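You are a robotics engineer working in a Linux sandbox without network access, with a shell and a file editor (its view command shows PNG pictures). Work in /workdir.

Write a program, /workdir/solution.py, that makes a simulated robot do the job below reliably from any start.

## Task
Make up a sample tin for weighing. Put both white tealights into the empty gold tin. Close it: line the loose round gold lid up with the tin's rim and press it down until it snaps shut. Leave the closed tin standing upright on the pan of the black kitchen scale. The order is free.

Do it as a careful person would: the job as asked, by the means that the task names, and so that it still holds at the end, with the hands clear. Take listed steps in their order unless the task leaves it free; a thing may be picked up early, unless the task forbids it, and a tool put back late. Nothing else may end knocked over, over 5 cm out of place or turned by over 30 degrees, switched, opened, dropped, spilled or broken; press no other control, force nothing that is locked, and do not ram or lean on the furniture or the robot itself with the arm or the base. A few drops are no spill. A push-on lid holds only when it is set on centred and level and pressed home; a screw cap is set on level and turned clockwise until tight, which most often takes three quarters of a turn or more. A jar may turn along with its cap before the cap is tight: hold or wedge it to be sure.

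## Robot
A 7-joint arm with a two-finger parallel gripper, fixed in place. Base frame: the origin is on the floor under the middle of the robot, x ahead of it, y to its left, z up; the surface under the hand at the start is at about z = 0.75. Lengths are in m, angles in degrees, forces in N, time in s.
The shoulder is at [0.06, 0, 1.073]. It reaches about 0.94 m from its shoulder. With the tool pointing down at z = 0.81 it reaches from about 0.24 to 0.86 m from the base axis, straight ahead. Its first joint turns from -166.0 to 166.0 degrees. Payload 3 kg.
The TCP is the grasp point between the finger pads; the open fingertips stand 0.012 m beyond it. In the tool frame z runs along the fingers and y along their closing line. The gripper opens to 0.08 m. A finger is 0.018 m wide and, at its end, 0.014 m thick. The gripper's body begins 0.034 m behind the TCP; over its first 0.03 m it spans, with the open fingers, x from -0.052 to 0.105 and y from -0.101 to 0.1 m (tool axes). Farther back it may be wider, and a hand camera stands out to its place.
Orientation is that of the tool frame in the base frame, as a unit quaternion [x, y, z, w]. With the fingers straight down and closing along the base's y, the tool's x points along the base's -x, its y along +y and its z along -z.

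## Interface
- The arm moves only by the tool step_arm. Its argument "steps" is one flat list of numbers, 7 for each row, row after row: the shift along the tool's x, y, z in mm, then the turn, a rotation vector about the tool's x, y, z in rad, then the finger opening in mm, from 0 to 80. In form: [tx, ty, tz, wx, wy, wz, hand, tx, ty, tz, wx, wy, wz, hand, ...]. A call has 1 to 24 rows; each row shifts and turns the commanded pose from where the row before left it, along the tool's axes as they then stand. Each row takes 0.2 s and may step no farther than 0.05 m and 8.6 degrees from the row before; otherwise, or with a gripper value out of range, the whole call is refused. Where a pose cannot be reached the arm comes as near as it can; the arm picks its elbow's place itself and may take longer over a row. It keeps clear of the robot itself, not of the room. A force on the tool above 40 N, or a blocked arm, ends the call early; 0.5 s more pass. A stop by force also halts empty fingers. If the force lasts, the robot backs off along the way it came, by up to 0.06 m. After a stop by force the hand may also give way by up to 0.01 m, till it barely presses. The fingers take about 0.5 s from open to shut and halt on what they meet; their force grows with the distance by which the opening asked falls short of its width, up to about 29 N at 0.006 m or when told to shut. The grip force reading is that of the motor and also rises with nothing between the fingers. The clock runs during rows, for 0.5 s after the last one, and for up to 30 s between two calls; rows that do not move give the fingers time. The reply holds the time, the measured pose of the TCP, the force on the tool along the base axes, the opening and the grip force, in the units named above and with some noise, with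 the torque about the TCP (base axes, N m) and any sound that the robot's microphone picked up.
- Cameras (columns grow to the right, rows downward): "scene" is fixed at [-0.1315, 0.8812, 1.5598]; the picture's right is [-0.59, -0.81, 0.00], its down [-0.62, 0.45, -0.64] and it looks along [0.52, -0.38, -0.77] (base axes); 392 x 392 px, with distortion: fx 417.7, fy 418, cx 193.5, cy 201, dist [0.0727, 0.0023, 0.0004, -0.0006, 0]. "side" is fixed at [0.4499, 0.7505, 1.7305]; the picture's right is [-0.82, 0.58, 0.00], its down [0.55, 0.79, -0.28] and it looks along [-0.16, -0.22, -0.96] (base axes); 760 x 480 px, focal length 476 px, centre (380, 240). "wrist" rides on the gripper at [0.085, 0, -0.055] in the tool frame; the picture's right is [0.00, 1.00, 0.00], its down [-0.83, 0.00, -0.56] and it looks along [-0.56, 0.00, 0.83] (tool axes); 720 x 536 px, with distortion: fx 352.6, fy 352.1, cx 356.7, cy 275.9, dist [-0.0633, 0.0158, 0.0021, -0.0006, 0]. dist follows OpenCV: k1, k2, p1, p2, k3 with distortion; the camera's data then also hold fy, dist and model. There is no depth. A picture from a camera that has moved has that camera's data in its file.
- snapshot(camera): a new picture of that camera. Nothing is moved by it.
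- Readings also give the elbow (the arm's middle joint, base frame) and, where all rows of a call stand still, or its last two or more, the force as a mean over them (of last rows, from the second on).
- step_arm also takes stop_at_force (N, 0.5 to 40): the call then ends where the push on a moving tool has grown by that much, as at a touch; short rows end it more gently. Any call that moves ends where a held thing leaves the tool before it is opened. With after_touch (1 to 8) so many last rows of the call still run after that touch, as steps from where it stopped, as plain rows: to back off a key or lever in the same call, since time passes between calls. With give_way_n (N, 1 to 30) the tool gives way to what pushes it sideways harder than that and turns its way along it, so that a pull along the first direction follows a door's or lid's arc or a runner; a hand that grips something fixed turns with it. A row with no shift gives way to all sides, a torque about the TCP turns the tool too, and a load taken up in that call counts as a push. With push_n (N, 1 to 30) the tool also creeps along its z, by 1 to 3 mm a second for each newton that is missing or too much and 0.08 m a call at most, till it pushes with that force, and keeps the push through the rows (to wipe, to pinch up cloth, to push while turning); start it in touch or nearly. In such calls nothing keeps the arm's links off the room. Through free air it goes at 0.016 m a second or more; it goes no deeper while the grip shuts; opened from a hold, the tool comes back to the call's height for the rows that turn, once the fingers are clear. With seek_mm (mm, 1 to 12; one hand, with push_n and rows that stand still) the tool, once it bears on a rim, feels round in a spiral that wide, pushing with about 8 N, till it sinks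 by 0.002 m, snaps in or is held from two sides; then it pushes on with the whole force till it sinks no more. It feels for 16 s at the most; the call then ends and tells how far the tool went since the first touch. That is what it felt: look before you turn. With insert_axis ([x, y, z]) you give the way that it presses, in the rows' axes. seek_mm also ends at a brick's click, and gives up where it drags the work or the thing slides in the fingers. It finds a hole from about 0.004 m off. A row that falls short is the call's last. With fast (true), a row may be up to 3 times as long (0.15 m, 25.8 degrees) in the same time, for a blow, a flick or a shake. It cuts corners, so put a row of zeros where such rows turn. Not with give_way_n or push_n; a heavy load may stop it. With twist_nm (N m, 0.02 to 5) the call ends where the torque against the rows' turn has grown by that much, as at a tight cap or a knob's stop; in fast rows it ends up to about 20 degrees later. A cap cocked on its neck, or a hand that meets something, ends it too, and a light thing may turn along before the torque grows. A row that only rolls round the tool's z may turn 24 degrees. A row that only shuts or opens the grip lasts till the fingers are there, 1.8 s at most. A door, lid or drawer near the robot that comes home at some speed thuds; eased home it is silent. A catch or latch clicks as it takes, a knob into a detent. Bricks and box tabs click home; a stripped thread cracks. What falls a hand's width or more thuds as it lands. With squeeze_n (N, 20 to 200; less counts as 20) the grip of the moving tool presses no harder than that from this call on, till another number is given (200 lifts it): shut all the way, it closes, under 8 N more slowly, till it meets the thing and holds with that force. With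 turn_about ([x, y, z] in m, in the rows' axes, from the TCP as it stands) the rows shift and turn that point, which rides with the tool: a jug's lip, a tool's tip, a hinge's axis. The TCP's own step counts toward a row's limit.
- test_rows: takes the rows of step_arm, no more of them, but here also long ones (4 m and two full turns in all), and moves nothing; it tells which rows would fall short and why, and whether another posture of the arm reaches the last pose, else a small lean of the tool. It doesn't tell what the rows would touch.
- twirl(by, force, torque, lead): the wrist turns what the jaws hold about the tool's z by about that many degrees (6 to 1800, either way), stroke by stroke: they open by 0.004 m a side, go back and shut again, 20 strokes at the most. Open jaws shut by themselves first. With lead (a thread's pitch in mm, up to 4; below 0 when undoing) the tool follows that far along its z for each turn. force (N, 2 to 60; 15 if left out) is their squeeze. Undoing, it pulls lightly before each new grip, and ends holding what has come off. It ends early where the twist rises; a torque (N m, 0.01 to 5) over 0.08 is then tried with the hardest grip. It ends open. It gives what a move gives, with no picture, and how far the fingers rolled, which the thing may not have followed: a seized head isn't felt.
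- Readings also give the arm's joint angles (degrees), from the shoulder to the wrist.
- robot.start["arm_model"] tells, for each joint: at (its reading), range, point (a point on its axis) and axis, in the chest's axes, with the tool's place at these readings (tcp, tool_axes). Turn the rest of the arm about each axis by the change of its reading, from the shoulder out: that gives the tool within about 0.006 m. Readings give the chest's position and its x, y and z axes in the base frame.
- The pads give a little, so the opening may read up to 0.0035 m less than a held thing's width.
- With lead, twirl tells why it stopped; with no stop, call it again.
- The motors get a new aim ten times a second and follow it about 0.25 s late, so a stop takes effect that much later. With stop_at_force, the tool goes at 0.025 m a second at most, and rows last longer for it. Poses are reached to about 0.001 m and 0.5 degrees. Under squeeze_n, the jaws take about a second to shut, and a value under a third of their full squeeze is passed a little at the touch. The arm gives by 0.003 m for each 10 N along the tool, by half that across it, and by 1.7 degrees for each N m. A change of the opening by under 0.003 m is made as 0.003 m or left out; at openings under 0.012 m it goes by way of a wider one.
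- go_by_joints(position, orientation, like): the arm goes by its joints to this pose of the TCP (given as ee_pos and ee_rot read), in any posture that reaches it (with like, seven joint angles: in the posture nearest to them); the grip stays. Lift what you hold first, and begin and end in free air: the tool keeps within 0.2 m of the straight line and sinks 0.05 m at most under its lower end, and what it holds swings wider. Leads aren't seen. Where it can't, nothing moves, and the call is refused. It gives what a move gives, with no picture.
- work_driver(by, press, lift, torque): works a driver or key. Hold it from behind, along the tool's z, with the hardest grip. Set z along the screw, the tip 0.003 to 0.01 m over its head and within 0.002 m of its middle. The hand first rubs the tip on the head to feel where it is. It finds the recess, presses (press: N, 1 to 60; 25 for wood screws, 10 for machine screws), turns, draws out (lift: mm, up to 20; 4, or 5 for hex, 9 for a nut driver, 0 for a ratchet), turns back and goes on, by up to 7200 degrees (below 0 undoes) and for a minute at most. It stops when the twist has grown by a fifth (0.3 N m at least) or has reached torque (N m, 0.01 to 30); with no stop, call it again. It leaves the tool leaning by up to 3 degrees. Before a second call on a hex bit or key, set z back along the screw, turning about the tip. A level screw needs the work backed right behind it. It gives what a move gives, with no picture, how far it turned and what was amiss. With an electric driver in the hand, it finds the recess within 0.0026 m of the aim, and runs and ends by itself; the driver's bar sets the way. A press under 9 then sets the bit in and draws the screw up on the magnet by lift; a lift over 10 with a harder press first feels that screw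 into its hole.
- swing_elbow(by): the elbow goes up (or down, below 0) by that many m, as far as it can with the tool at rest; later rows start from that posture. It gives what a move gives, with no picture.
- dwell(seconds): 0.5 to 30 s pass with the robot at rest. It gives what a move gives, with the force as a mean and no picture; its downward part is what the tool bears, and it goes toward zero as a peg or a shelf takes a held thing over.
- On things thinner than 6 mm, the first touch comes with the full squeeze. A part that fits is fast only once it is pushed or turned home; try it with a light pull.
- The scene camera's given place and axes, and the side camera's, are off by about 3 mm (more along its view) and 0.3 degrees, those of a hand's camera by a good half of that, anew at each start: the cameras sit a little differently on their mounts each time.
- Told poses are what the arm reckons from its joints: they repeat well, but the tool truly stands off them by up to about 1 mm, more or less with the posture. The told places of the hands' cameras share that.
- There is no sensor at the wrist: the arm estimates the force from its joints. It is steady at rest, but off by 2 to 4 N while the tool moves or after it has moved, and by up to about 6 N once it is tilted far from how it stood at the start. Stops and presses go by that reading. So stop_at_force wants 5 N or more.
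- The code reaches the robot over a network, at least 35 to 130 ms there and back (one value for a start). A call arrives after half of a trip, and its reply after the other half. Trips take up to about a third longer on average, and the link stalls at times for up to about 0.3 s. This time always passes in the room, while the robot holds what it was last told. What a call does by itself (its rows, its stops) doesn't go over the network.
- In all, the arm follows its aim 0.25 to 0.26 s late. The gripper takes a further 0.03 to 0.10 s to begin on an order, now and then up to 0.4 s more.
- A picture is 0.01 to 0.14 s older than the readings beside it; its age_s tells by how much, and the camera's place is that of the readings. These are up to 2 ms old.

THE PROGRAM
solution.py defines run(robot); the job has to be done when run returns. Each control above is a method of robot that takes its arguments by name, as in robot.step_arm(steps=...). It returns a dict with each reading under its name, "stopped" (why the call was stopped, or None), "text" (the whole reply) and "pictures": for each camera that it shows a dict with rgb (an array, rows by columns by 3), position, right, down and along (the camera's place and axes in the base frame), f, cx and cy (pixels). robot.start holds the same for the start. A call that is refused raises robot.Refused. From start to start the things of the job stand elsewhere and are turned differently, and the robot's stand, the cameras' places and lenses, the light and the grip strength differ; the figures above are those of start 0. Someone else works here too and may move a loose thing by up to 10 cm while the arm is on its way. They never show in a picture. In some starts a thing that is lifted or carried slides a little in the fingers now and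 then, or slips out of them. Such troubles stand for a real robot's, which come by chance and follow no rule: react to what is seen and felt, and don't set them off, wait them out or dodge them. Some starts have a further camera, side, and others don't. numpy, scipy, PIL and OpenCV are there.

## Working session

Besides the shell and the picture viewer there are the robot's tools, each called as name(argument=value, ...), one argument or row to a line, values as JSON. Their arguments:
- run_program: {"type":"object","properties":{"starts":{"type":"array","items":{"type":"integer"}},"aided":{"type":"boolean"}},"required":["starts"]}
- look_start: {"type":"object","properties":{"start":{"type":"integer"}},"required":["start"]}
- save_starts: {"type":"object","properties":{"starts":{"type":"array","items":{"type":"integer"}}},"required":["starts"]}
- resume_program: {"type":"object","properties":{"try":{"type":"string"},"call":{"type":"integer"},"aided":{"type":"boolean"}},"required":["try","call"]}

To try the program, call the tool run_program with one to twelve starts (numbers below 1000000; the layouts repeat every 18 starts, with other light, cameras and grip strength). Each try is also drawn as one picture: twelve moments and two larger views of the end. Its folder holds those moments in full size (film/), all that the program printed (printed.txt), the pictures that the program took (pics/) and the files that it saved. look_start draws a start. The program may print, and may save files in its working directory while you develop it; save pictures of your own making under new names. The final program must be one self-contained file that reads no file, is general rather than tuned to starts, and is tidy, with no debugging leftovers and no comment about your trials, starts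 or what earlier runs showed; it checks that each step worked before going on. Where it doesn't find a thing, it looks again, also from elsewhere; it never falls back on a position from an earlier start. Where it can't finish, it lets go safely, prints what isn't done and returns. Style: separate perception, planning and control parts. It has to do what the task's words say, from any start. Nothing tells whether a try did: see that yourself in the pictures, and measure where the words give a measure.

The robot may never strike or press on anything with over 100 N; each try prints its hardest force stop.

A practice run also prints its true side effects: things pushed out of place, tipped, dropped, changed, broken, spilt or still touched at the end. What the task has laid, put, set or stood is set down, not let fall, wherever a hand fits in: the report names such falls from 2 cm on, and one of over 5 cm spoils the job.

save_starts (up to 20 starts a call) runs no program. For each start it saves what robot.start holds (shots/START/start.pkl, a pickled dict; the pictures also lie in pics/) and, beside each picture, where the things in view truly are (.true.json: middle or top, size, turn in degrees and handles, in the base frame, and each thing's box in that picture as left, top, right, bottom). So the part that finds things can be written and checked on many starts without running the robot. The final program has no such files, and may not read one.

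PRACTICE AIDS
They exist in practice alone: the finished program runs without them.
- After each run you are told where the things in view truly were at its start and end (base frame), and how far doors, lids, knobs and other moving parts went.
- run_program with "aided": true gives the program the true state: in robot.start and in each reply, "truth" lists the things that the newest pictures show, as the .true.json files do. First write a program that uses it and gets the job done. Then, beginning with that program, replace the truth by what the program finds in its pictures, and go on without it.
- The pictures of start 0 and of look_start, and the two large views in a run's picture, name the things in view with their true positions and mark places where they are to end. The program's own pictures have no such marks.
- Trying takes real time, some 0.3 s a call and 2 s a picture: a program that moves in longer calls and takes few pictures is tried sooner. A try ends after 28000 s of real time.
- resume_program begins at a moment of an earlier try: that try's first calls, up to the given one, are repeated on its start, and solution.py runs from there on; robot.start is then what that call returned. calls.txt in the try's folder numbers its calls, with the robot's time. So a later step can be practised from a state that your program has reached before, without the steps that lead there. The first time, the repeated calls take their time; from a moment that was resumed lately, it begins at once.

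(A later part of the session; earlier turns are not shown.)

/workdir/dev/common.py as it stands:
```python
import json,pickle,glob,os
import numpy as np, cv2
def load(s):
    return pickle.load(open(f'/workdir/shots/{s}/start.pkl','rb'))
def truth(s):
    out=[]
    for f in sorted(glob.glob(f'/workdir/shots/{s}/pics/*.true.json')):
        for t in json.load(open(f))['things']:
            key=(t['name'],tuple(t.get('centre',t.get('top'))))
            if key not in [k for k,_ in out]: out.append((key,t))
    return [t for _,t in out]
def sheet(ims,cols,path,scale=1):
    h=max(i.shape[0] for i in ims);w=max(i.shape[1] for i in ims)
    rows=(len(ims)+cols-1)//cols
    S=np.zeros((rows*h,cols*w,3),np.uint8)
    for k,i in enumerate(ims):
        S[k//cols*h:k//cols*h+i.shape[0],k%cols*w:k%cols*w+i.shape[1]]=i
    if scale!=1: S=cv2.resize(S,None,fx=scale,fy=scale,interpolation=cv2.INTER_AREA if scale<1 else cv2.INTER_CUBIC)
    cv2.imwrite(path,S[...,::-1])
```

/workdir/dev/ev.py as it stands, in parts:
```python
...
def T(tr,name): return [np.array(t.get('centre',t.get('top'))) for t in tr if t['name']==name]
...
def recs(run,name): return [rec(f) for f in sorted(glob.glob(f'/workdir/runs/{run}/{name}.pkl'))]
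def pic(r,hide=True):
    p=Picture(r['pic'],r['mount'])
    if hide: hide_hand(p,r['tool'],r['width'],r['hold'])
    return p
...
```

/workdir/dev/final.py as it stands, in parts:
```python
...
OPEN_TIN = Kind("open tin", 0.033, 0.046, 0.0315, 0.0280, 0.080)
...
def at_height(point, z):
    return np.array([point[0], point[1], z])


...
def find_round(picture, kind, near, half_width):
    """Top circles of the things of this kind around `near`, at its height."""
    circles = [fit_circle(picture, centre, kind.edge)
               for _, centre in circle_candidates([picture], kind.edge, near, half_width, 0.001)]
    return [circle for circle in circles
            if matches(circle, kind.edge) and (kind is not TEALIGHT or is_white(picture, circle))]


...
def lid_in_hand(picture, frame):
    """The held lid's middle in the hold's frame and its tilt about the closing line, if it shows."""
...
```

run_program(
  starts=[3,4,5,6,8,9,10,12],
  aided=true,
)

```text
start 3: the program ran to its end; ended at 130 s after 108 calls; force stops 0; side effects: none; picture: runs/012_start3/film.png
truly, at the start (base frame, m): tealight middle [0.27, 0.47, 0.758], turned 0.0 degrees; candle tin middle [0.13, 0.5, 0.773], turned 0.0 degrees; tealight middle [0.03, 0.62, 0.758], turned 0.0 degrees; kitchen scale pan top [0.25, 0.738, 0.768], turned 0.0 degrees; tin lid middle [0.0, 0.5, 0.755], turned 0.0 degrees
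truly, at the end (base frame, m): tealight middle [0.254, 0.743, 0.797], turned -50.0 degrees; candle tin middle [0.252, 0.74, 0.791], turned -6.0 degrees; tealight middle [0.254, 0.743, 0.78], turned -6.0 degrees; kitchen scale pan top [0.25, 0.738, 0.768], turned 0.0 degrees; tin lid middle [0.252, 0.74, 0.812], turned 38.0 degrees; kitchen scale tare button middle [0.305, 0.634, 0.769], slid to -0.0 (shut 0.0, open 0.002); kitchen scale middle [0.25, 0.72, 0.759], turned 0.0 degrees; stirring stick middle [0.103, 0.86, 0.829], turned 0.0 degrees; stirrer pot middle [0.08, 0.86, 0.79], turned 0.0 degrees; wax pellet tub middle [0.18, 0.98, 0.803], turned 0.0 degrees; fragrance bottle cap middle [-0.026, 0.899, 0.805], turned 14.0 degrees; dial middle [0.35, 1.0, 0.798], turned to 0.0 degrees (shut 0.0, open 355.0); melter power switch middle [0.574, 0.807, 0.81], turned to 90.0 degrees (shut 0.0, open 90.0); fragrance bottle middle [-0.026, 0.899, 0.779], turned 14.0 degrees; kitchen timer middle [0.35, 1.0, 0.767], turned 0.0 degrees; fragrance bottle cap middle [-0.088, 0.881, 0.805], turned 2.0 degrees
truly, parts that move: kitchen scale tare button slides from 0 (shut) to 2 (open) mm: -0 at the start, -0 to -0 on the way, -0 at the end; dial turns from 0 (shut) to 355 (open) degrees: 0 at the start, 0 to 0 on the way, 0 at the end; melter power switch turns from 0 (shut) to 90 (open) degrees: 90 at the start, 90 to 90 on the way, 90 at the end; wax tap turns from 0 (shut) to 90 (open) degrees: 0 at the start, 0 to 0 on the way, 0 at the end
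Trying again: the fingers missed the tealight.
Done: the closed tin stands on the scale with both tealights in it.

start 4: the program ran to its end; ended at 113 s after 92 calls; force stops 0; side effects: none; picture: runs/012_start4/film.png
truly, at the start (base frame, m): tealight middle [0.32, 0.42, 0.758], turned 0.0 degrees; candle tin middle [0.18, 0.45, 0.773], turned 0.0 degrees; tealight middle [0.08, 0.57, 0.758], turned 0.0 degrees; kitchen scale pan top [0.3, 0.688, 0.768], turned 0.0 degrees; tin lid middle [0.05, 0.45, 0.755], turned 0.0 degrees; kitchen scale tare button middle [0.355, 0.584, 0.769], slid to -0.0 (shut 0.0, open 0.002); kitchen scale middle [0.3, 0.67, 0.759], turned 0.0 degrees; stirring stick middle [0.153, 0.81, 0.829], turned 0.0 degrees; stirrer pot middle [0.13, 0.81, 0.79], turned 0.0 degrees; wooden wick holder middle [-0.105, 0.64, 0.751], turned 95.0 degrees
truly, at the end (base frame, m): tealight middle [0.302, 0.693, 0.797], turned -61.0 degrees; candle tin middle [0.302, 0.692, 0.791], turned -3.0 degrees; tealight middle [0.302, 0.693, 0.78], turned 14.0 degrees; kitchen scale pan top [0.3, 0.688, 0.768], turned 0.0 degrees; tin lid middle [0.302, 0.692, 0.812], turned 39.0 degrees; kitchen scale middle [0.3, 0.67, 0.759], turned 0.0 degrees; kitchen scale tare button middle [0.355, 0.584, 0.769], slid to -0.0 (shut 0.0, open 0.002); stirring stick middle [0.153, 0.81, 0.829], turned 0.0 degrees; stirrer pot middle [0.13, 0.81, 0.79], turned 0.0 degrees; wax pellet tub middle [0.23, 0.93, 0.803], turned 0.0 degrees; fragrance bottle cap middle [0.024, 0.849, 0.805], turned 14.0 degrees; dial middle [0.4, 0.95, 0.798], turned to 0.0 degrees (shut 0.0, open 355.0); fragrance bottle middle [0.024, 0.849, 0.779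], turned 14.0 degrees; melter power switch middle [0.624, 0.757, 0.81], turned to 90.0 degrees (shut 0.0, open 90.0); kitchen timer middle [0.4, 0.95, 0.767], turned 0.0 degrees; fragrance bottle cap middle [-0.038, 0.831, 0.805], turned 2.0 degrees
truly, parts that move: kitchen scale tare button slides from 0 (shut) to 2 (open) mm: -0 at the start, -0 to -0 on the way, -0 at the end; dial turns from 0 (shut) to 355 (open) degrees: 0 at the start, 0 to 0 on the way, 0 at the end; melter power switch turns from 0 (shut) to 90 (open) degrees: 90 at the start, 90 to 90 on the way, 90 at the end
Done: the closed tin stands on the scale with both tealights in it.

start 5: the program ran to its end; ended at 117 s after 101 calls; force stops 0; side effects: none; picture: runs/012_start5/film.png
truly, at the start (base frame, m): tealight middle [0.27, 0.42, 0.758], turned 0.0 degrees; candle tin middle [0.13, 0.45, 0.773], turned 0.0 degrees; tealight middle [0.03, 0.57, 0.758], turned 0.0 degrees; kitchen scale pan top [0.25, 0.688, 0.768], turned 0.0 degrees; tin lid middle [0.0, 0.45, 0.755], turned 0.0 degrees; wooden wick holder middle [-0.155, 0.64, 0.751], turned 95.0 degrees; wooden wick holder middle [-0.185, 0.64, 0.751], turned 88.0 degrees; short candle wick middle [-0.245, 0.63, 0.756], turned 96.0 degrees; short candle wick middle [-0.27, 0.63, 0.756], turned 93.0 degrees; short candle wick middle [-0.296, 0.63, 0.756], turned 90.0 degrees; fragrance bottle cap middle [-0.15, 0.825, 0.805], turned -10.0 degrees; fragrance bottle cap middle [-0.088, 0.831, 0.805], turned 2.0 degrees; wooden gift tag middle [-0.295, 0.76, 0.751], turned 3.0 degrees; fragrance bottle middle [-0.15, 0.825, 0.779], turned -10.0 degrees; fragrance bottle middle [-0.088, 0.831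, 0.779], turned 2.0 degrees
truly, at the end (base frame, m): tealight middle [0.257, 0.696, 0.797], turned -44.0 degrees; candle tin middle [0.253, 0.694, 0.791], turned -5.0 degrees; tealight middle [0.257, 0.697, 0.78], turned -47.0 degrees; kitchen scale pan top [0.25, 0.688, 0.768], turned 0.0 degrees; tin lid middle [0.253, 0.694, 0.812], turned 36.0 degrees; kitchen scale middle [0.25, 0.67, 0.759], turned 0.0 degrees; kitchen scale tare button middle [0.305, 0.584, 0.769], slid to -0.0 (shut 0.0, open 0.002); stirring stick middle [0.103, 0.81, 0.829], turned 0.0 degrees; stirrer pot middle [0.08, 0.81, 0.79], turned 0.0 degrees; wax pellet tub middle [0.18, 0.93, 0.803], turned 0.0 degrees; fragrance bottle cap middle [-0.026, 0.849, 0.805], turned 14.0 degrees; dial middle [0.35, 0.95, 0.798], turned to 0.0 degrees (shut 0.0, open 355.0); fragrance bottle middle [-0.026, 0.849, 0.779], turned 14.0 degrees; melter power switch middle [0.574, 0.757, 0.81], turned to 90.0 degrees (shut 0.0, open 90.0); kitchen timer middle [0.35, 0.95, 0.767], turned 0.0 degrees; fragrance bottle cap middle [-0.088, 0.831, 0.805], turned 2.0 degrees
truly, parts that move: kitchen scale tare button slides from 0 (shut) to 2 (open) mm: -0 at the start, -0 to -0 on the way, -0 at the end; melter power switch turns from 0 (shut) to 90 (open) degrees: 90 at the start, 90 to 90 on the way, 90 at the end; dial turns from 0 (shut) to 355 (open) degrees: 0 at the start, 0 to 0 on the way, 0 at the end
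Done: the closed tin stands on the scale with both tealights in it.

start 6: the program ran to its end; ended at 106 s after 90 calls; force stops 0; side effects: none; picture: runs/012_start6/film.png
truly, at the start (base frame, m): tealight middle [0.27, 0.47, 0.758], turned 0.0 degrees; candle tin middle [0.13, 0.5, 0.773], turned 0.0 degrees; tealight middle [0.03, 0.62, 0.758], turned 0.0 degrees; kitchen scale pan top [0.25, 0.738, 0.768], turned 0.0 degrees; kitchen scale tare button middle [0.305, 0.634, 0.769], slid to -0.0 (shut 0.0, open 0.002)
truly, at the end (base frame, m): tealight middle [0.25, 0.749, 0.797], turned -50.0 degrees; candle tin middle [0.254, 0.744, 0.791], turned -6.0 degrees; tealight middle [0.25, 0.748, 0.78], turned -46.0 degrees; kitchen scale pan top [0.25, 0.738, 0.768], turned 0.0 degrees; tin lid middle [0.254, 0.744, 0.812], turned 39.0 degrees; kitchen scale tare button middle [0.305, 0.634, 0.769], slid to -0.0 (shut 0.0, open 0.002); kitchen scale middle [0.25, 0.72, 0.759], turned 0.0 degrees; stirring stick middle [0.103, 0.86, 0.829], turned 0.0 degrees; stirrer pot middle [0.08, 0.86, 0.79], turned 0.0 degrees; wax pellet tub middle [0.18, 0.98, 0.803], turned 0.0 degrees; fragrance bottle cap middle [-0.026, 0.899, 0.805], turned 14.0 degrees; dial middle [0.35, 1.0, 0.798], turned to 0.0 degrees (shut 0.0, open 355.0); melter power switch middle [0.574, 0.807, 0.81], turned to 90.0 degrees (shut 0.0, open 90.0); fragrance bottle middle [-0.026, 0.899, 0.779], turned 14.0 degrees; kitchen timer middle [0.35, 1.0, 0.767], turned 0.0 degrees; fragrance bottle cap middle [-0.088, 0.881, 0.805], turned 2.0 degrees
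truly, parts that move: kitchen scale tare button slides from 0 (shut) to 2 (open) mm: -0 at the start, -0 to -0 on the way, -0 at the end; dial turns from 0 (shut) to 355 (open) degrees: 0 at the start, 0 to 0 on the way, 0 at the end; melter power switch turns from 0 (shut) to 90 (open) degrees: 90 at the start, 90 to 90 on the way, 90 at the end
Done: the closed tin stands on the scale with both tealights in it.

start 8: the program ran to its end; ended at 112 s after 91 calls; force stops 0; side effects: none; picture: runs/012_start8/film.png
truly, at the start (base frame, m): tealight middle [0.37, 0.42, 0.758], turned 0.0 degrees; candle tin middle [0.23, 0.45, 0.773], turned 0.0 degrees; tealight middle [0.13, 0.57, 0.758], turned 0.0 degrees; kitchen scale pan top [0.35, 0.688, 0.768], turned 0.0 degrees; kitchen scale tare button middle [0.405, 0.584, 0.769], slid to -0.0 (shut 0.0, open 0.002); kitchen scale middle [0.35, 0.67, 0.759], turned 0.0 degrees; tin lid middle [0.1, 0.45, 0.755], turned 0.0 degrees
truly, at the end (base frame, m): tealight middle [0.351, 0.692, 0.797], turned -66.0 degrees; candle tin middle [0.351, 0.691, 0.791], turned -6.0 degrees; tealight middle [0.35, 0.691, 0.78], turned 14.0 degrees; kitchen scale pan top [0.35, 0.688, 0.768], turned 0.0 degrees; tin lid middle [0.351, 0.691, 0.812], turned 23.0 degrees; kitchen scale middle [0.35, 0.67, 0.759], turned 0.0 degrees; kitchen scale tare button middle [0.405, 0.584, 0.769], slid to -0.0 (shut 0.0, open 0.002); stirring stick middle [0.203, 0.81, 0.829], turned 0.0 degrees; stirrer pot middle [0.18, 0.81, 0.79], turned 0.0 degrees; wax pellet tub middle [0.28, 0.93, 0.803], turned 0.0 degrees; fragrance bottle cap middle [0.074, 0.849, 0.805], turned 14.0 degrees; dial middle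 [0.45, 0.95, 0.798], turned to 0.0 degrees (shut 0.0, open 355.0); fragrance bottle middle [0.074, 0.849, 0.779], turned 14.0 degrees; kitchen timer middle [0.45, 0.95, 0.767], turned 0.0 degrees; melter power switch middle [0.674, 0.757, 0.81], turned to 90.0 degrees (shut 0.0, open 90.0); fragrance bottle cap middle [0.012, 0.831, 0.805], turned 2.0 degrees
truly, parts that move: kitchen scale tare button slides from 0 (shut) to 2 (open) mm: -0 at the start, -0 to -0 on the way, -0 at the end; dial turns from 0 (shut) to 355 (open) degrees: 0 at the start, 0 to 0 on the way, 0 at the end; melter power switch turns from 0 (shut) to 90 (open) degrees: 90 at the start, 90 to 90 on the way, 90 at the end
Done: the closed tin stands on the scale with both tealights in it.

start 9: the program ran to its end; ended at 124 s after 109 calls; force stops 0; side effects: none; picture: runs/012_start9/film.png
truly, at the start (base frame, m): tealight middle [0.488, 0.177, 0.758], turned -45.0 degrees; candle tin middle [0.41, 0.297, 0.773], turned -45.0 degrees; tealight middle [0.424, 0.453, 0.758], turned -45.0 degrees; kitchen scale pan top [0.663, 0.38, 0.768], turned -45.0 degrees; tin lid middle [0.318, 0.389, 0.755], turned -45.0 degrees; kitchen scale tare button middle [0.629, 0.268, 0.769], slid to -0.0 (shut 0.0, open 0.002); kitchen scale middle [0.651, 0.368, 0.759], turned -45.0 degrees; wooden wick holder middle [0.343, 0.633, 0.751], turned 50.0 degrees; stirring stick middle [0.645, 0.571, 0.829], turned -45.0 degrees
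truly, at the end (base frame, m): tealight middle [0.66, 0.379, 0.797], turned -39.0 degrees; candle tin middle [0.662, 0.378, 0.791], turned -47.0 degrees; tealight middle [0.661, 0.379, 0.78], turned -67.0 degrees; kitchen scale pan top [0.663, 0.38, 0.768], turned -45.0 degrees; tin lid middle [0.662, 0.378, 0.812], turned 12.0 degrees; kitchen scale tare button middle [0.629, 0.268, 0.769], slid to -0.0 (shut 0.0, open 0.002); kitchen scale middle [0.651, 0.368, 0.759], turned -45.0 degrees; stirring stick middle [0.645, 0.571, 0.829], turned -45.0 degrees; stirrer pot middle [0.629, 0.587, 0.79], turned -45.0 degrees; wax pellet tub middle [0.785, 0.601, 0.803], turned -45.0 degrees; fragrance bottle cap middle [0.582, 0.689, 0.805], turned -31.0 degrees; dial middle [0.919, 0.495, 0.798], turned to 0.0 degrees (shut 0.0, open 355.0); melter power switch middle [0.941, 0.2, 0.81], turned to 90.0 degrees (shut 0.0, open 90.0); fragrance bottle middle [0.582, 0.689, 0.779], turned -31.0 degrees; kitchen timer middle [0.919, 0.495, 0.767], turned -45.0 degrees; fragrance bottle cap middle [0.525, 0.721, 0.805], turned -43.0 degrees
truly, parts that move: kitchen scale tare button slides from 0 (shut) to 2 (open) mm: -0 at the start, -0 to -0 on the way, -0 at the end; melter power switch turns from 0 (shut) to 90 (open) degrees: 90 at the start, 90 to 90 on the way, 90 at the end; wax tap turns from 0 (shut) to 90 (open) degrees: 0 at the start, 0 to 0 on the way, 0 at the end; dial turns from 0 (shut) to 355 (open) degrees: 0 at the start, 0 to 0 on the way, 0 at the end
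Trying again: the fingers missed the tealight.
Done: the closed tin stands on the scale with both tealights in it.

start 10: the program ran to its end; ended at 132 s after 107 calls; force stops 0; side effects: none; picture: runs/012_start10/film.png
truly, at the start (base frame, m): tealight middle [0.37, 0.52, 0.758], turned 0.0 degrees; candle tin middle [0.23, 0.55, 0.773], turned 0.0 degrees; tealight middle [0.13, 0.67, 0.758], turned 0.0 degrees; kitchen scale pan top [0.35, 0.788, 0.768], turned 0.0 degrees; tin lid middle [0.1, 0.55, 0.755], turned 0.0 degrees; kitchen scale tare button middle [0.405, 0.684, 0.769], slid to -0.0 (shut 0.0, open 0.002)
truly, at the end (base frame, m): tealight middle [0.356, 0.795, 0.797], turned -63.0 degrees; candle tin middle [0.351, 0.792, 0.791], turned -5.0 degrees; tealight middle [0.355, 0.796, 0.78], turned 63.0 degrees; kitchen scale pan top [0.35, 0.788, 0.768], turned 0.0 degrees; tin lid middle [0.351, 0.792, 0.812], turned 43.0 degrees; kitchen scale middle [0.35, 0.77, 0.759], turned 0.0 degrees; kitchen scale tare button middle [0.405, 0.684, 0.769], slid to -0.0 (shut 0.0, open 0.002); stirring stick middle [0.203, 0.91, 0.829], turned 0.0 degrees; stirrer pot middle [0.18, 0.91, 0.79], turned 0.0 degrees; wax pellet tub middle [0.28, 1.03, 0.803], turned 0.0 degrees; fragrance bottle cap middle [0.074, 0.949, 0.805], turned 14.0 degrees; fragrance bottle middle [0.074, 0.949, 0.779], turned 14.0 degrees; dial middle [0.45, 1.05, 0.798], turned to 0.0 degrees (shut 0.0, open 355.0); melter power switch middle [0.674, 0.857, 0.81], turned to 90.0 degrees (shut 0.0, open 90.0); kitchen timer middle [0.45, 1.05, 0.767], turned 0.0 degrees; wooden wick holder middle [-0.055, 0.74, 0.751], turned 95.0 degrees
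truly, parts that move: kitchen scale tare button slides from 0 (shut) to 2 (open) mm: -0 at the start, -0 to -0 on the way, -0 at the end; melter power switch turns from 0 (shut) to 90 (open) degrees: 90 at the start, 90 to 90 on the way, 90 at the end; wax tap turns from 0 (shut) to 90 (open) degrees: 0 at the start, 0 to 0 on the way, 0 at the end; dial turns from 0 (shut) to 355 (open) degrees: 0 at the start, 0 to 0 on the way, 0 at the end; melter thermostat turns from 0 (shut) to 135 (open) degrees: 45 at the start, 45 to 45 on the way, 45 at the end
Trying again: the tealight is no longer where it was.
Done: the closed tin stands on the scale with both tealights in it.

start 12: the program ran to its end; ended at 125 s after 104 calls; force stops 0; side effects: none; picture: runs/012_start12/film.png
truly, at the start (base frame, m): tealight middle [0.27, 0.42, 0.758], turned 0.0 degrees; candle tin middle [0.13, 0.45, 0.773], turned 0.0 degrees; tealight middle [0.03, 0.57, 0.758], turned 0.0 degrees; kitchen scale pan top [0.25, 0.688, 0.768], turned 0.0 degrees; kitchen scale tare button middle [0.305, 0.584, 0.769], slid to -0.0 (shut 0.0, open 0.002); tin lid middle [0.0, 0.45, 0.755], turned 0.0 degrees; kitchen scale middle [0.25, 0.67, 0.759], turned 0.0 degrees
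truly, at the end (base frame, m): tealight middle [0.243, 0.695, 0.797], turned -38.0 degrees; candle tin middle [0.249, 0.689, 0.791], turned -1.0 degrees; tealight middle [0.256, 0.687, 0.78], turned -38.0 degrees; kitchen scale pan top [0.25, 0.688, 0.768], turned 0.0 degrees; tin lid middle [0.249, 0.689, 0.812], turned 41.0 degrees; kitchen scale tare button middle [0.305, 0.584, 0.769], slid to -0.0 (shut 0.0, open 0.002); kitchen scale middle [0.25, 0.67, 0.759], turned 0.0 degrees; stirring stick middle [0.103, 0.81, 0.829], turned 0.0 degrees; stirrer pot middle [0.08, 0.81, 0.79], turned 0.0 degrees; wax pellet tub middle [0.18, 0.93, 0.803], turned 0.0 degrees; fragrance bottle cap middle [-0.026, 0.849, 0.805], turned 14.0 degrees; dial middle [0.35, 0.95, 0.798], turned to 0.0 degrees (shut 0.0, open 355.0); fragrance bottle middle [-0.026, 0.849, 0.779], turned 14.0 degrees; melter power switch middle [0.574, 0.757, 0.81], turned to 90.0 degrees (shut 0.0, open 90.0); kitchen timer middle [0.35, 0.95, 0.767], turned 0.0 degrees; fragrance bottle cap middle [-0.088, 0.831, 0.805], turned 2.0 degrees
truly, parts that move: kitchen scale tare button slides from 0 (shut) to 2 (open) mm: -0 at the start, -0 to -0 on the way, -0 at the end; melter power switch turns from 0 (shut) to 90 (open) degrees: 90 at the start, 90 to 90 on the way, 90 at the end; dial turns from 0 (shut) to 355 (open) degrees: 0 at the start, 0 to 0 on the way, 0 at the end
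Trying again: the tealight slipped out of the fingers.
Trying again: the tealight slipped out of the fingers.
Done: the closed tin stands on the scale with both tealights in it.
```

```bash
cd /workdir/runs; grep -c SHORT 012_*/log.txt; sed -n '/count_tealights/,$p' 012_start12/log.txt | grep -v '\[\]$' | cut -c1-200 | head -75; grep -h lid_in_hand 012_*/log.txt | cut -c1-100
```

```text
012_start10/log.txt:3
012_start12/log.txt:0
012_start3/log.txt:0
012_start4/log.txt:0
012_start5/log.txt:0
012_start6/log.txt:0
012_start8/log.txt:0
012_start9/log.txt:0
    count_tealights 0
21.3 move/travel/visit [0.0327, 0.572, 0.8976] [-0.4, 0.0, -0.8] 0.08   
PIC 7 visit:tealight locate pick_up fill_tin
    find_round tealight [Circle(centre=([0.0282, 0.5692, 0.767 ]), radius=(0.01823304408966787), quality=(0.925), seen=(1.0))]
23.0 move/travel/pick_up [0.028, 0.5687, 0.8266] [0.5, -0.4, -0.9] 0.08   
PIC 8 remeasure:tealight pick_up fill_tin
    find_round tealight [Circle(centre=([0.0294, 0.5694, 0.767 ]), radius=(0.018116563329588792), quality=(0.95), seen=(1.0))]
24.0 move/travel/line_up [0.029, 0.5692, 0.8218] [0.4, -1.0, -0.1] 0.056   
27.2 feel/pick_up/fill_tin [0.0299, 0.5695, 0.7703] [0.0, -0.6, 0.8] 0.056   
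28.9 grip/pick_up/fill_tin [0.0298, 0.5695, 0.77] [-0.2, -1.1, 1.0] 0.0367   
31.2 move/travel/visit [0.1352, 0.4875, 0.8712] [-1.9, 0.1, -0.2] 0.0367   
PIC 9 visit:opentin locate lower_into_tin fill_tin
    find_round open tin [Circle(centre=([0.1295, 0.4507, 0.796 ]), radius=(0.03132437988570957), quality=(1.0), seen=(1.0))]
32.7 move/travel/line_up [0.1289, 0.4507, 0.8307] [0.0, -0.4, 0.4] 0.0367   
34.3 feel/lower_into_tin/fill_tin [0.1298, 0.4509, 0.8109] [-0.8, 0.4, -0.4] 0.0367   
PIC 10 lower_into_tin fill_tin
    rim_is_at True
35.4 open/let_go/lower_into_tin [0.1297, 0.451, 0.811] [-0.7, 0.0, -0.2] 0.0478   
36.4 move/rise/let_go [0.1298, 0.4506, 0.8612] [-0.4, -0.6, -0.4] 0.0478   
37.4 move/travel/visit [0.1351, 0.4885, 0.8708] [-0.3, -1.4, -0.2] 0.0798   
PIC 11 visit:opentin locate fill_tin
    find_round open tin [Circle(centre=([0.1318, 0.4478, 0.796 ]), radius=(0.0312753682873342), quality=(1.0), seen=(1.0))]
    count_tealights 1
39.2 move/travel/visit [0.2714, 0.4193, 0.8964] [-0.3, 0.3, 0.7] 0.0798   
PIC 12 visit:tealight locate pick_up fill_tin
    find_round tealight [Circle(centre=([0.2684, 0.4195, 0.767 ]), radius=(0.01814427615097259), quality=(0.9333333333333333), seen=(1.0))]
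41.8 move/travel/pick_up [0.2685, 0.4199, 0.8273] [0.1, 0.2, 0.2] 0.0798   
PIC 13 remeasure:tealight pick_up fill_tin
    find_round tealight [Circle(centre=([0.2691, 0.42  , 0.767 ]), radius=(0.018968943811570098), quality=(0.8416666666666667), seen=(1.0))]
43.2 move/travel/line_up [0.2698, 0.4203, 0.8227] [-0.6, -0.1, 0.3] 0.0558   
44.0 move/travel/line_up [0.2691, 0.4196, 0.8217] [-0.2, 0.4, 0.4] 0.0558   
47.2 feel/pick_up/fill_tin [0.2688, 0.4196, 0.77] [-0.2, 0.4, 0.2] 0.0558   
49.0 grip/pick_up/fill_tin [0.2685, 0.4198, 0.7699] [-0.8, 0.0, -0.1] 0.0367   
50.2 move/travel/visit [0.2686, 0.4193, 0.8422] [-0.4, 0.0, -0.4] 0.0 stopped in row 4: the held thing left the tool; the commanded pose is now the measured one  
51.0 move/rise/get_clear [0.2687, 0.419, 0.8452] [-0.5, -0.2, -0.9] 0.0   
52.3 open/get_clear [0.2687, 0.419, 0.8453] [-0.4, -0.4, -0.9] 0.08   
54.1 move/travel/visit [0.1372, 0.4847, 0.8712] [-1.2, -0.6, -0.5] 0.08   
PIC 14 visit:opentin locate fill_tin
    find_round open tin [Circle(centre=([0.1318, 0.4481, 0.796 ]), radius=(0.03127637517753363), quality=(1.0), seen=(1.0))]
    count_tealights 1
56.1 move/travel/visit [0.2695, 0.4197, 0.8964] [-0.6, 0.0, -0.9] 0.08   
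PIC 15 visit:tealight locate pick_up fill_tin
    find_round tealight [Circle(centre=([0.2686, 0.4179, 0.767 ]), radius=(0.01877049710203408), quality=(0.8833333333333333), seen=(1.0))]
58.6 move/travel/pick_up [0.2677, 0.4182, 0.8266] [-0.6, 0.5, 1.0] 0.08   
PIC 16 remeasure:tealight pick_up fill_tin
    find_round tealight [Circle(centre=([0.2687, 0.418 , 0.767 ]), radius=(0.018971912167486716), quality=(0.875), seen=(1.0))]
60.1 move/travel/line_up [0.2687, 0.4173, 0.8218] [-0.1, 0.0, 1.1] 0.056   
63.2 feel/pick_up/fill_tin [0.2686, 0.4175, 0.7698] [0.4, -0.5, -0.2] 0.056   
64.4 grip/pick_up/fill_tin [0.2686, 0.4175, 0.7697] [0.3, -0.5, -0.2] 0.0367   
67.0 move/travel/visit [0.1381, 0.4855, 0.8712] [-0.8, -0.3, -1.4] 0.0365   
PIC 17 visit:opentin locate lower_into_tin fill_tin
    find_round open tin [Circle(centre=([0.1318, 0.4477, 0.796 ]), radius=(0.03129328286207738), quality=(1.0), seen=(1.0))]
68.6 move/travel/line_up [0.1315, 0.4482, 0.8314] [-0.8, -0.8, -1.0] 0.0 stopped in row 3: the held thing left the tool; the commanded pose is now the measured one  
69.3 move/rise/get_clear [0.1312, 0.4481, 0.8448] [-0.3, -0.1, -2.2] 0.0   
70.9 open/get_clear [0.1312, 0.4483, 0.845] [-0.5, -0.2, -2.0] 0.08   
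71.9 move/travel/visit [0.1376, 0.4845, 0.8711] [-1.5, -1.3, -0.2] 0.08   
PIC 18 visit:opentin locate fill_tin
    find_round open tin [Circle(centre=([0.1316, 0.4478, 0.796 ]), radius=(0.03118406093029323), quality=(1.0), seen=(1.0))]
    count_tealights 2
73.8 move/travel/visit [0.0024, 0.4518, 0.8908] [-0.2, -0.2, 0.6] 0.08   
PIC 19 visit:lid locate pick_up close_tin
    find_round lid [Circle(centre=([-0.001 ,  0.4497,  0.761 ]), radius=(0.03428621677775178), quality=(0.95), seen=(1.0))]
76.6 move/travel/pick_up [0.0003, 0.4496, 0.821] [-1.1, 0.2, 0.8] 0.08   
PIC 20 remeasure:lid pick_up close_tin
    find_round lid [Circle(centre=([-0.0011,  0.4495,  0.761 ]), radius=(0.03423590557760361), quality=(0.9166666666666666), seen=(1.0))]
77.5 move/travel/line_up [-0.0013, 0.4498, 0.8162] [-0.8, 0.1, 0.9] 0.08   
80.7 feel/pick_up/close_tin [-0.0013, 0.4498, 0.7642] [0.0, 0.2, 1.2] 0.08   
81.8 grip/pick_up/close_tin [-0.0015, 0.4496, 0.7642] [-0.2, 0.3, 0.6] 0.0705   
PIC 21 pick_up:lid close_tin
    lid_in_hand LidPose(middle=([-0.0019,  0.0006,  0.0096]), tilt=(0.1296))
85.4 move/travel/visit [0.1378, 0.4852, 0.8717] [-0.5, 1.0, 0.2] 0.0705   
PIC 22 visit:opentin locate seat_lid close_tin
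    find_round open tin [Circle(centre=([0.1316, 0.4477, 0.796 ]), radius=(0.031157906250763555), quality=(1.0), seen=(1.0))]
    lid_in_hand LidPose(middle=([-0.0019,  0.0007,  0.0094]), tilt=(0.19439999999999996))
87.5 move/travel/line_up [0.1323, 0.4515, 0.8254] [0.5, 0.5, 1.2] 0.0705   
    lid_in_hand LidPose(middle=([-0.0016,  0.0003,  0.0074]), tilt=(0.4056000000000001))
    lid_in_hand LidPose(middle=([-0.0018, -0.0014,  0.0067]), tilt=(0.41039999999999993))
    lid_in_hand LidPose(middle=([-0.0019,  0.0006,  0.0096]), tilt=(0.1296))
    lid_in_hand LidPose(middle=([-0.0019,  0.0007,  0.0094]), tilt=(0.19439999999999996))
    lid_in_hand LidPose(middle=([-0.0021,  0.0011,  0.0083]), tilt=(-0.10000000000000009))
    lid_in_hand LidPose(middle=([-0.0029,  0.0005,  0.0086]), tilt=(-0.8999999999999999))
    lid_in_hand LidPose(middle=([ 0.0001, -0.0001,  0.0076]), tilt=(0.576))
    lid_in_hand LidPose(middle=([0.0001, 0.0003, 0.0077]), tilt=(0.5399999999999999))
    lid_in_hand LidPose(middle=([ 0.0022, -0.0006,  0.0046]), tilt=(0.7704))
    lid_in_hand LidPose(middle=([ 0.0026, -0.0006,  0.0046]), tilt=(0.1296))
    lid_in_hand LidPose(middle=([-0.0022,  0.0009,  0.0095]), tilt=(0.32399999999999995))
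    lid_in_hand LidPose(middle=([-0.0025,  0.0009,  0.0096]), tilt=(0.09439999999999987))
    lid_in_hand LidPose(middle=([0.0001, 0.0005, 0.0081]), tilt=(0.36))
    lid_in_hand LidPose(middle=([-0.0006,  0.0007,  0.0087]), tilt=(-0.5399999999999999))
    lid_in_hand LidPose(middle=([-0.0016,  0.0002,  0.0075]), tilt=(0.36))
    lid_in_hand LidPose(middle=([-0.0014, -0.0002,  0.0072]), tilt=(0.32399999999999995))
```

```bash
cd /workdir/dev; grep fit_mount ../runs/01[12]_*/log.txt | cut -c1-150; grep -B2 -A1 SHORT ../runs/012_start10/log.txt | cut -c1-160; cat > e6.py <<'E'
from ev import *
import sys
for d in sorted(glob.glob('/workdir/runs/'+sys.argv[1])):
    rs=[r for r in recs(d.split('/')[-1],'*') if 'seat_lid' in r['who']]
    for r in rs:
        L=lid_in_hand(pic(r,False),r['tool']); tl=(T(r['truth'],'tin lid')[0]-r['pos'])@r['axes']
        tin=T(r['truth'],'candle tin')[0]; c=find_round(pic(r),OPEN_TIN,at_height(tin,0.796),0.02)[0]
        et=(c.centre-at_height(tin,0.796))@r['axes']
        print(r['tag'],'lid',L.middle*1000,'true',tl*1000,'tin err',et[:2]*1000,'r',round(c.radius*1000,2),'REL',((L.middle-tl)-et)[:2]*1000)
E
python e6.py '01[12]_*'; grep -E "find_round.*Circle" ../runs/012_start5/log.txt | cut -c1-150
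```

```text
../runs/011_start1/log.txt:    fit_mount (([-0.001 ,  0.002 , -0.0008, -0.0008, -0.0009, -0.    ]), (0.00031773652512168127))
../runs/011_start2/log.txt:    fit_mount (([ 0.0005, -0.0005, -0.0005,  0.0006,  0.0004,  0.0002]), (0.0002740497785923418))
../runs/012_start10/log.txt:    fit_mount (([-0.0006, -0.0005, -0.0003, -0.0004, -0.0014,  0.0014]), (0.0004460093160285339))
../runs/012_start12/log.txt:    fit_mount (([ 0.002 , -0.001 ,  0.0016,  0.0037,  0.0029, -0.0008]), (0.0005902541178440038))
../runs/012_start3/log.txt:    fit_mount (([ 0.0015,  0.0007, -0.001 ,  0.0015,  0.0005, -0.0002]), (0.0002523167111609659))
../runs/012_start4/log.txt:    fit_mount (([0.0004, 0.0008, 0.0018, 0.0002, 0.0008, 0.0005]), (0.0003519878385905631))
../runs/012_start5/log.txt:    fit_mount (([-0.0007,  0.0011,  0.0007,  0.0003, -0.0006,  0.0001]), (0.00026679287939221363))
../runs/012_start6/log.txt:    fit_mount (([ 0.0011,  0.0008,  0.0003,  0.0017, -0.0004, -0.    ]), (0.0004316652221053076))
../runs/012_start8/log.txt:    fit_mount (([0.0004, 0.0017, 0.0032, 0.0006, 0.0009, 0.002 ]), (0.00043908220777183135))
../runs/012_start9/log.txt:    fit_mount (([ 0.0005, -0.0003, -0.0029,  0.0006, -0.0002,  0.0011]), (0.0002875435039680213))
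125.5 open/let_go/stand_on_pan [0.3504, 0.7907, 0.7954] [-0.2, -0.9, -1.9] 0.08   
126.7 move/rise/let_go [0.3504, 0.7909, 0.845] [0.4, -0.7, -2.5] 0.08   
127.9 move/travel/visit [0.3502, 0.7906, 0.8967] [-0.9, 0.3, -1.7] 0.08   SHORT
128.8 move/travel/visit [0.3495, 0.7887, 0.8985] [-0.4, 0.4, -1.6] 0.08   SHORT
129.8 move/travel/visit [0.3494, 0.7888, 0.8995] [-1.2, 0.1, -1.0] 0.08   SHORT
PIC 30 visit:closedtin locate weigh_tin
011_start1/024_visit-opentin lid [0.37 0.14 7.51] true [0.17 0.05 8.5 ] tin err [ 0.43 -0.51] r 31.73 REL [-0.23  0.61]
011_start2/020_visit-opentin lid [-1.67  0.27  8.31] true [-1.26  0.22  8.5 ] tin err [ 0.06 -0.17] r 31.46 REL [-0.47  0.23]
012_start10/024_visit-opentin lid [-1.8  -1.36  6.67] true [-1.57 -1.28  7.  ] tin err [ 0.16 -0.19] r 31.52 REL [-0.39  0.12]
012_start12/022_visit-opentin lid [-1.95  0.72  9.42] true [-0.8 -0.   8.7] tin err [-0.59  0.49] r 31.16 REL [-0.55  0.24]
012_start3/024_visit-opentin lid [-2.86  0.54  8.62] true [-1.46 -0.75  7.82] tin err [-0.27  0.25] r 31.5 REL [-1.13  1.05]
012_start4/020_visit-opentin lid [0.05 0.31 7.71] true [-0.08 -0.31  8.6 ] tin err [0.79 0.25] r 31.58 REL [-0.66  0.38]
012_start5/025_visit-opentin lid [ 2.6  -0.63  4.62] true [0.61 0.61 8.7 ] tin err [ 1.26 -1.13] r 32.5 REL [ 0.74 -0.11]
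012_start6/020_visit-opentin lid [-2.48  0.86  9.56] true [-1.02 -0.17  9.  ] tin err [-0.67  0.54] r 31.32 REL [-0.78  0.48]
012_start8/020_visit-opentin lid [-0.57  0.67  8.71] true [ 0.95 -0.11  8.6 ] tin err [-0.46  0.9 ] r 31.33 REL [-1.06 -0.12]
012_start9/024_visit-opentin lid [-1.39 -0.24  7.25] true [-0.38 -0.74  7.9 ] tin err [-0.58  0.04] r 31.43 REL [-0.43  0.45]
    find_round open tin [Circle(centre=([0.1301, 0.4485, 0.796 ]), radius=(0.03278223546133492), quality=(0.975), seen=(1.0))]
    find_round open tin [Circle(centre=([0.1316, 0.448 , 0.796 ]), radius=(0.03261587533686201), quality=(1.0), seen=(1.0))]
    find_round open tin [Circle(centre=([0.1294, 0.4499, 0.796 ]), radius=(0.03231407114428081), quality=(0.925), seen=(1.0))]
    find_round open tin [Circle(centre=([0.1314, 0.4491, 0.796 ]), radius=(0.03275312945949852), quality=(0.975), seen=(1.0))]
    find_round tealight [Circle(centre=([0.0305, 0.5683, 0.767 ]), radius=(0.01869626470633543), quality=(0.9416666666666667), seen=(1.0))]
    find_round tealight [Circle(centre=([0.0312, 0.5685, 0.767 ]), radius=(0.01878079855432489), quality=(0.925), seen=(1.0))]
    find_round open tin [Circle(centre=([0.1312, 0.4493, 0.796 ]), radius=(0.03274237260412838), quality=(0.9833333333333333), seen=(1.0))]
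    find_round open tin [Circle(centre=([0.1318, 0.4514, 0.796 ]), radius=(0.03259679175533676), quality=(0.9166666666666666), seen=(1.0))]
    find_round open tin [Circle(centre=([0.1316, 0.449 , 0.796 ]), radius=(0.0327966642955522), quality=(0.9666666666666667), seen=(1.0))]
    find_round tealight [Circle(centre=([0.2702, 0.4176, 0.767 ]), radius=(0.0184967064496769), quality=(0.95), seen=(1.0))]
    find_round tealight [Circle(centre=([0.2708, 0.4186, 0.767 ]), radius=(0.01875650053938604), quality=(0.9166666666666666), seen=(1.0))]
    find_round open tin [Circle(centre=([0.1308, 0.4492, 0.796 ]), radius=(0.032658372373898875), quality=(1.0), seen=(1.0))]
    find_round open tin [Circle(centre=([0.131 , 0.4486, 0.796 ]), radius=(0.03235794560336659), quality=(1.0), seen=(1.0))]
    find_round lid [Circle(centre=([0.001, 0.449, 0.761]), radius=(0.03514047358809473), quality=(0.9583333333333334), seen=(1.0))]
    find_round lid [Circle(centre=([-0.0009,  0.4393,  0.779 ]), radius=(0.033967091362765864), quality=(0.7416666666666667), seen=(1.0))]
    find_round lid [Circle(centre=([0.0018, 0.4501, 0.761 ]), radius=(0.035704753856187946), quality=(0.925), seen=(1.0))]
    find_round open tin [Circle(centre=([0.1309, 0.4486, 0.796 ]), radius=(0.03249553399955277), quality=(1.0), seen=(1.0))]
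    find_round closed tin [Circle(centre=([0.125 , 0.4437, 0.799 ]), radius=(0.03489716792390021), quality=(0.95), seen=(1.0))]
    find_round closed tin [Circle(centre=([0.1262, 0.4456, 0.799 ]), radius=(0.03532205047367343), quality=(0.975), seen=(1.0))]
    find_round closed tin [Circle(centre=([0.253 , 0.6926, 0.817 ]), radius=(0.03544261373299249), quality=(0.95), seen=(1.0))]
```

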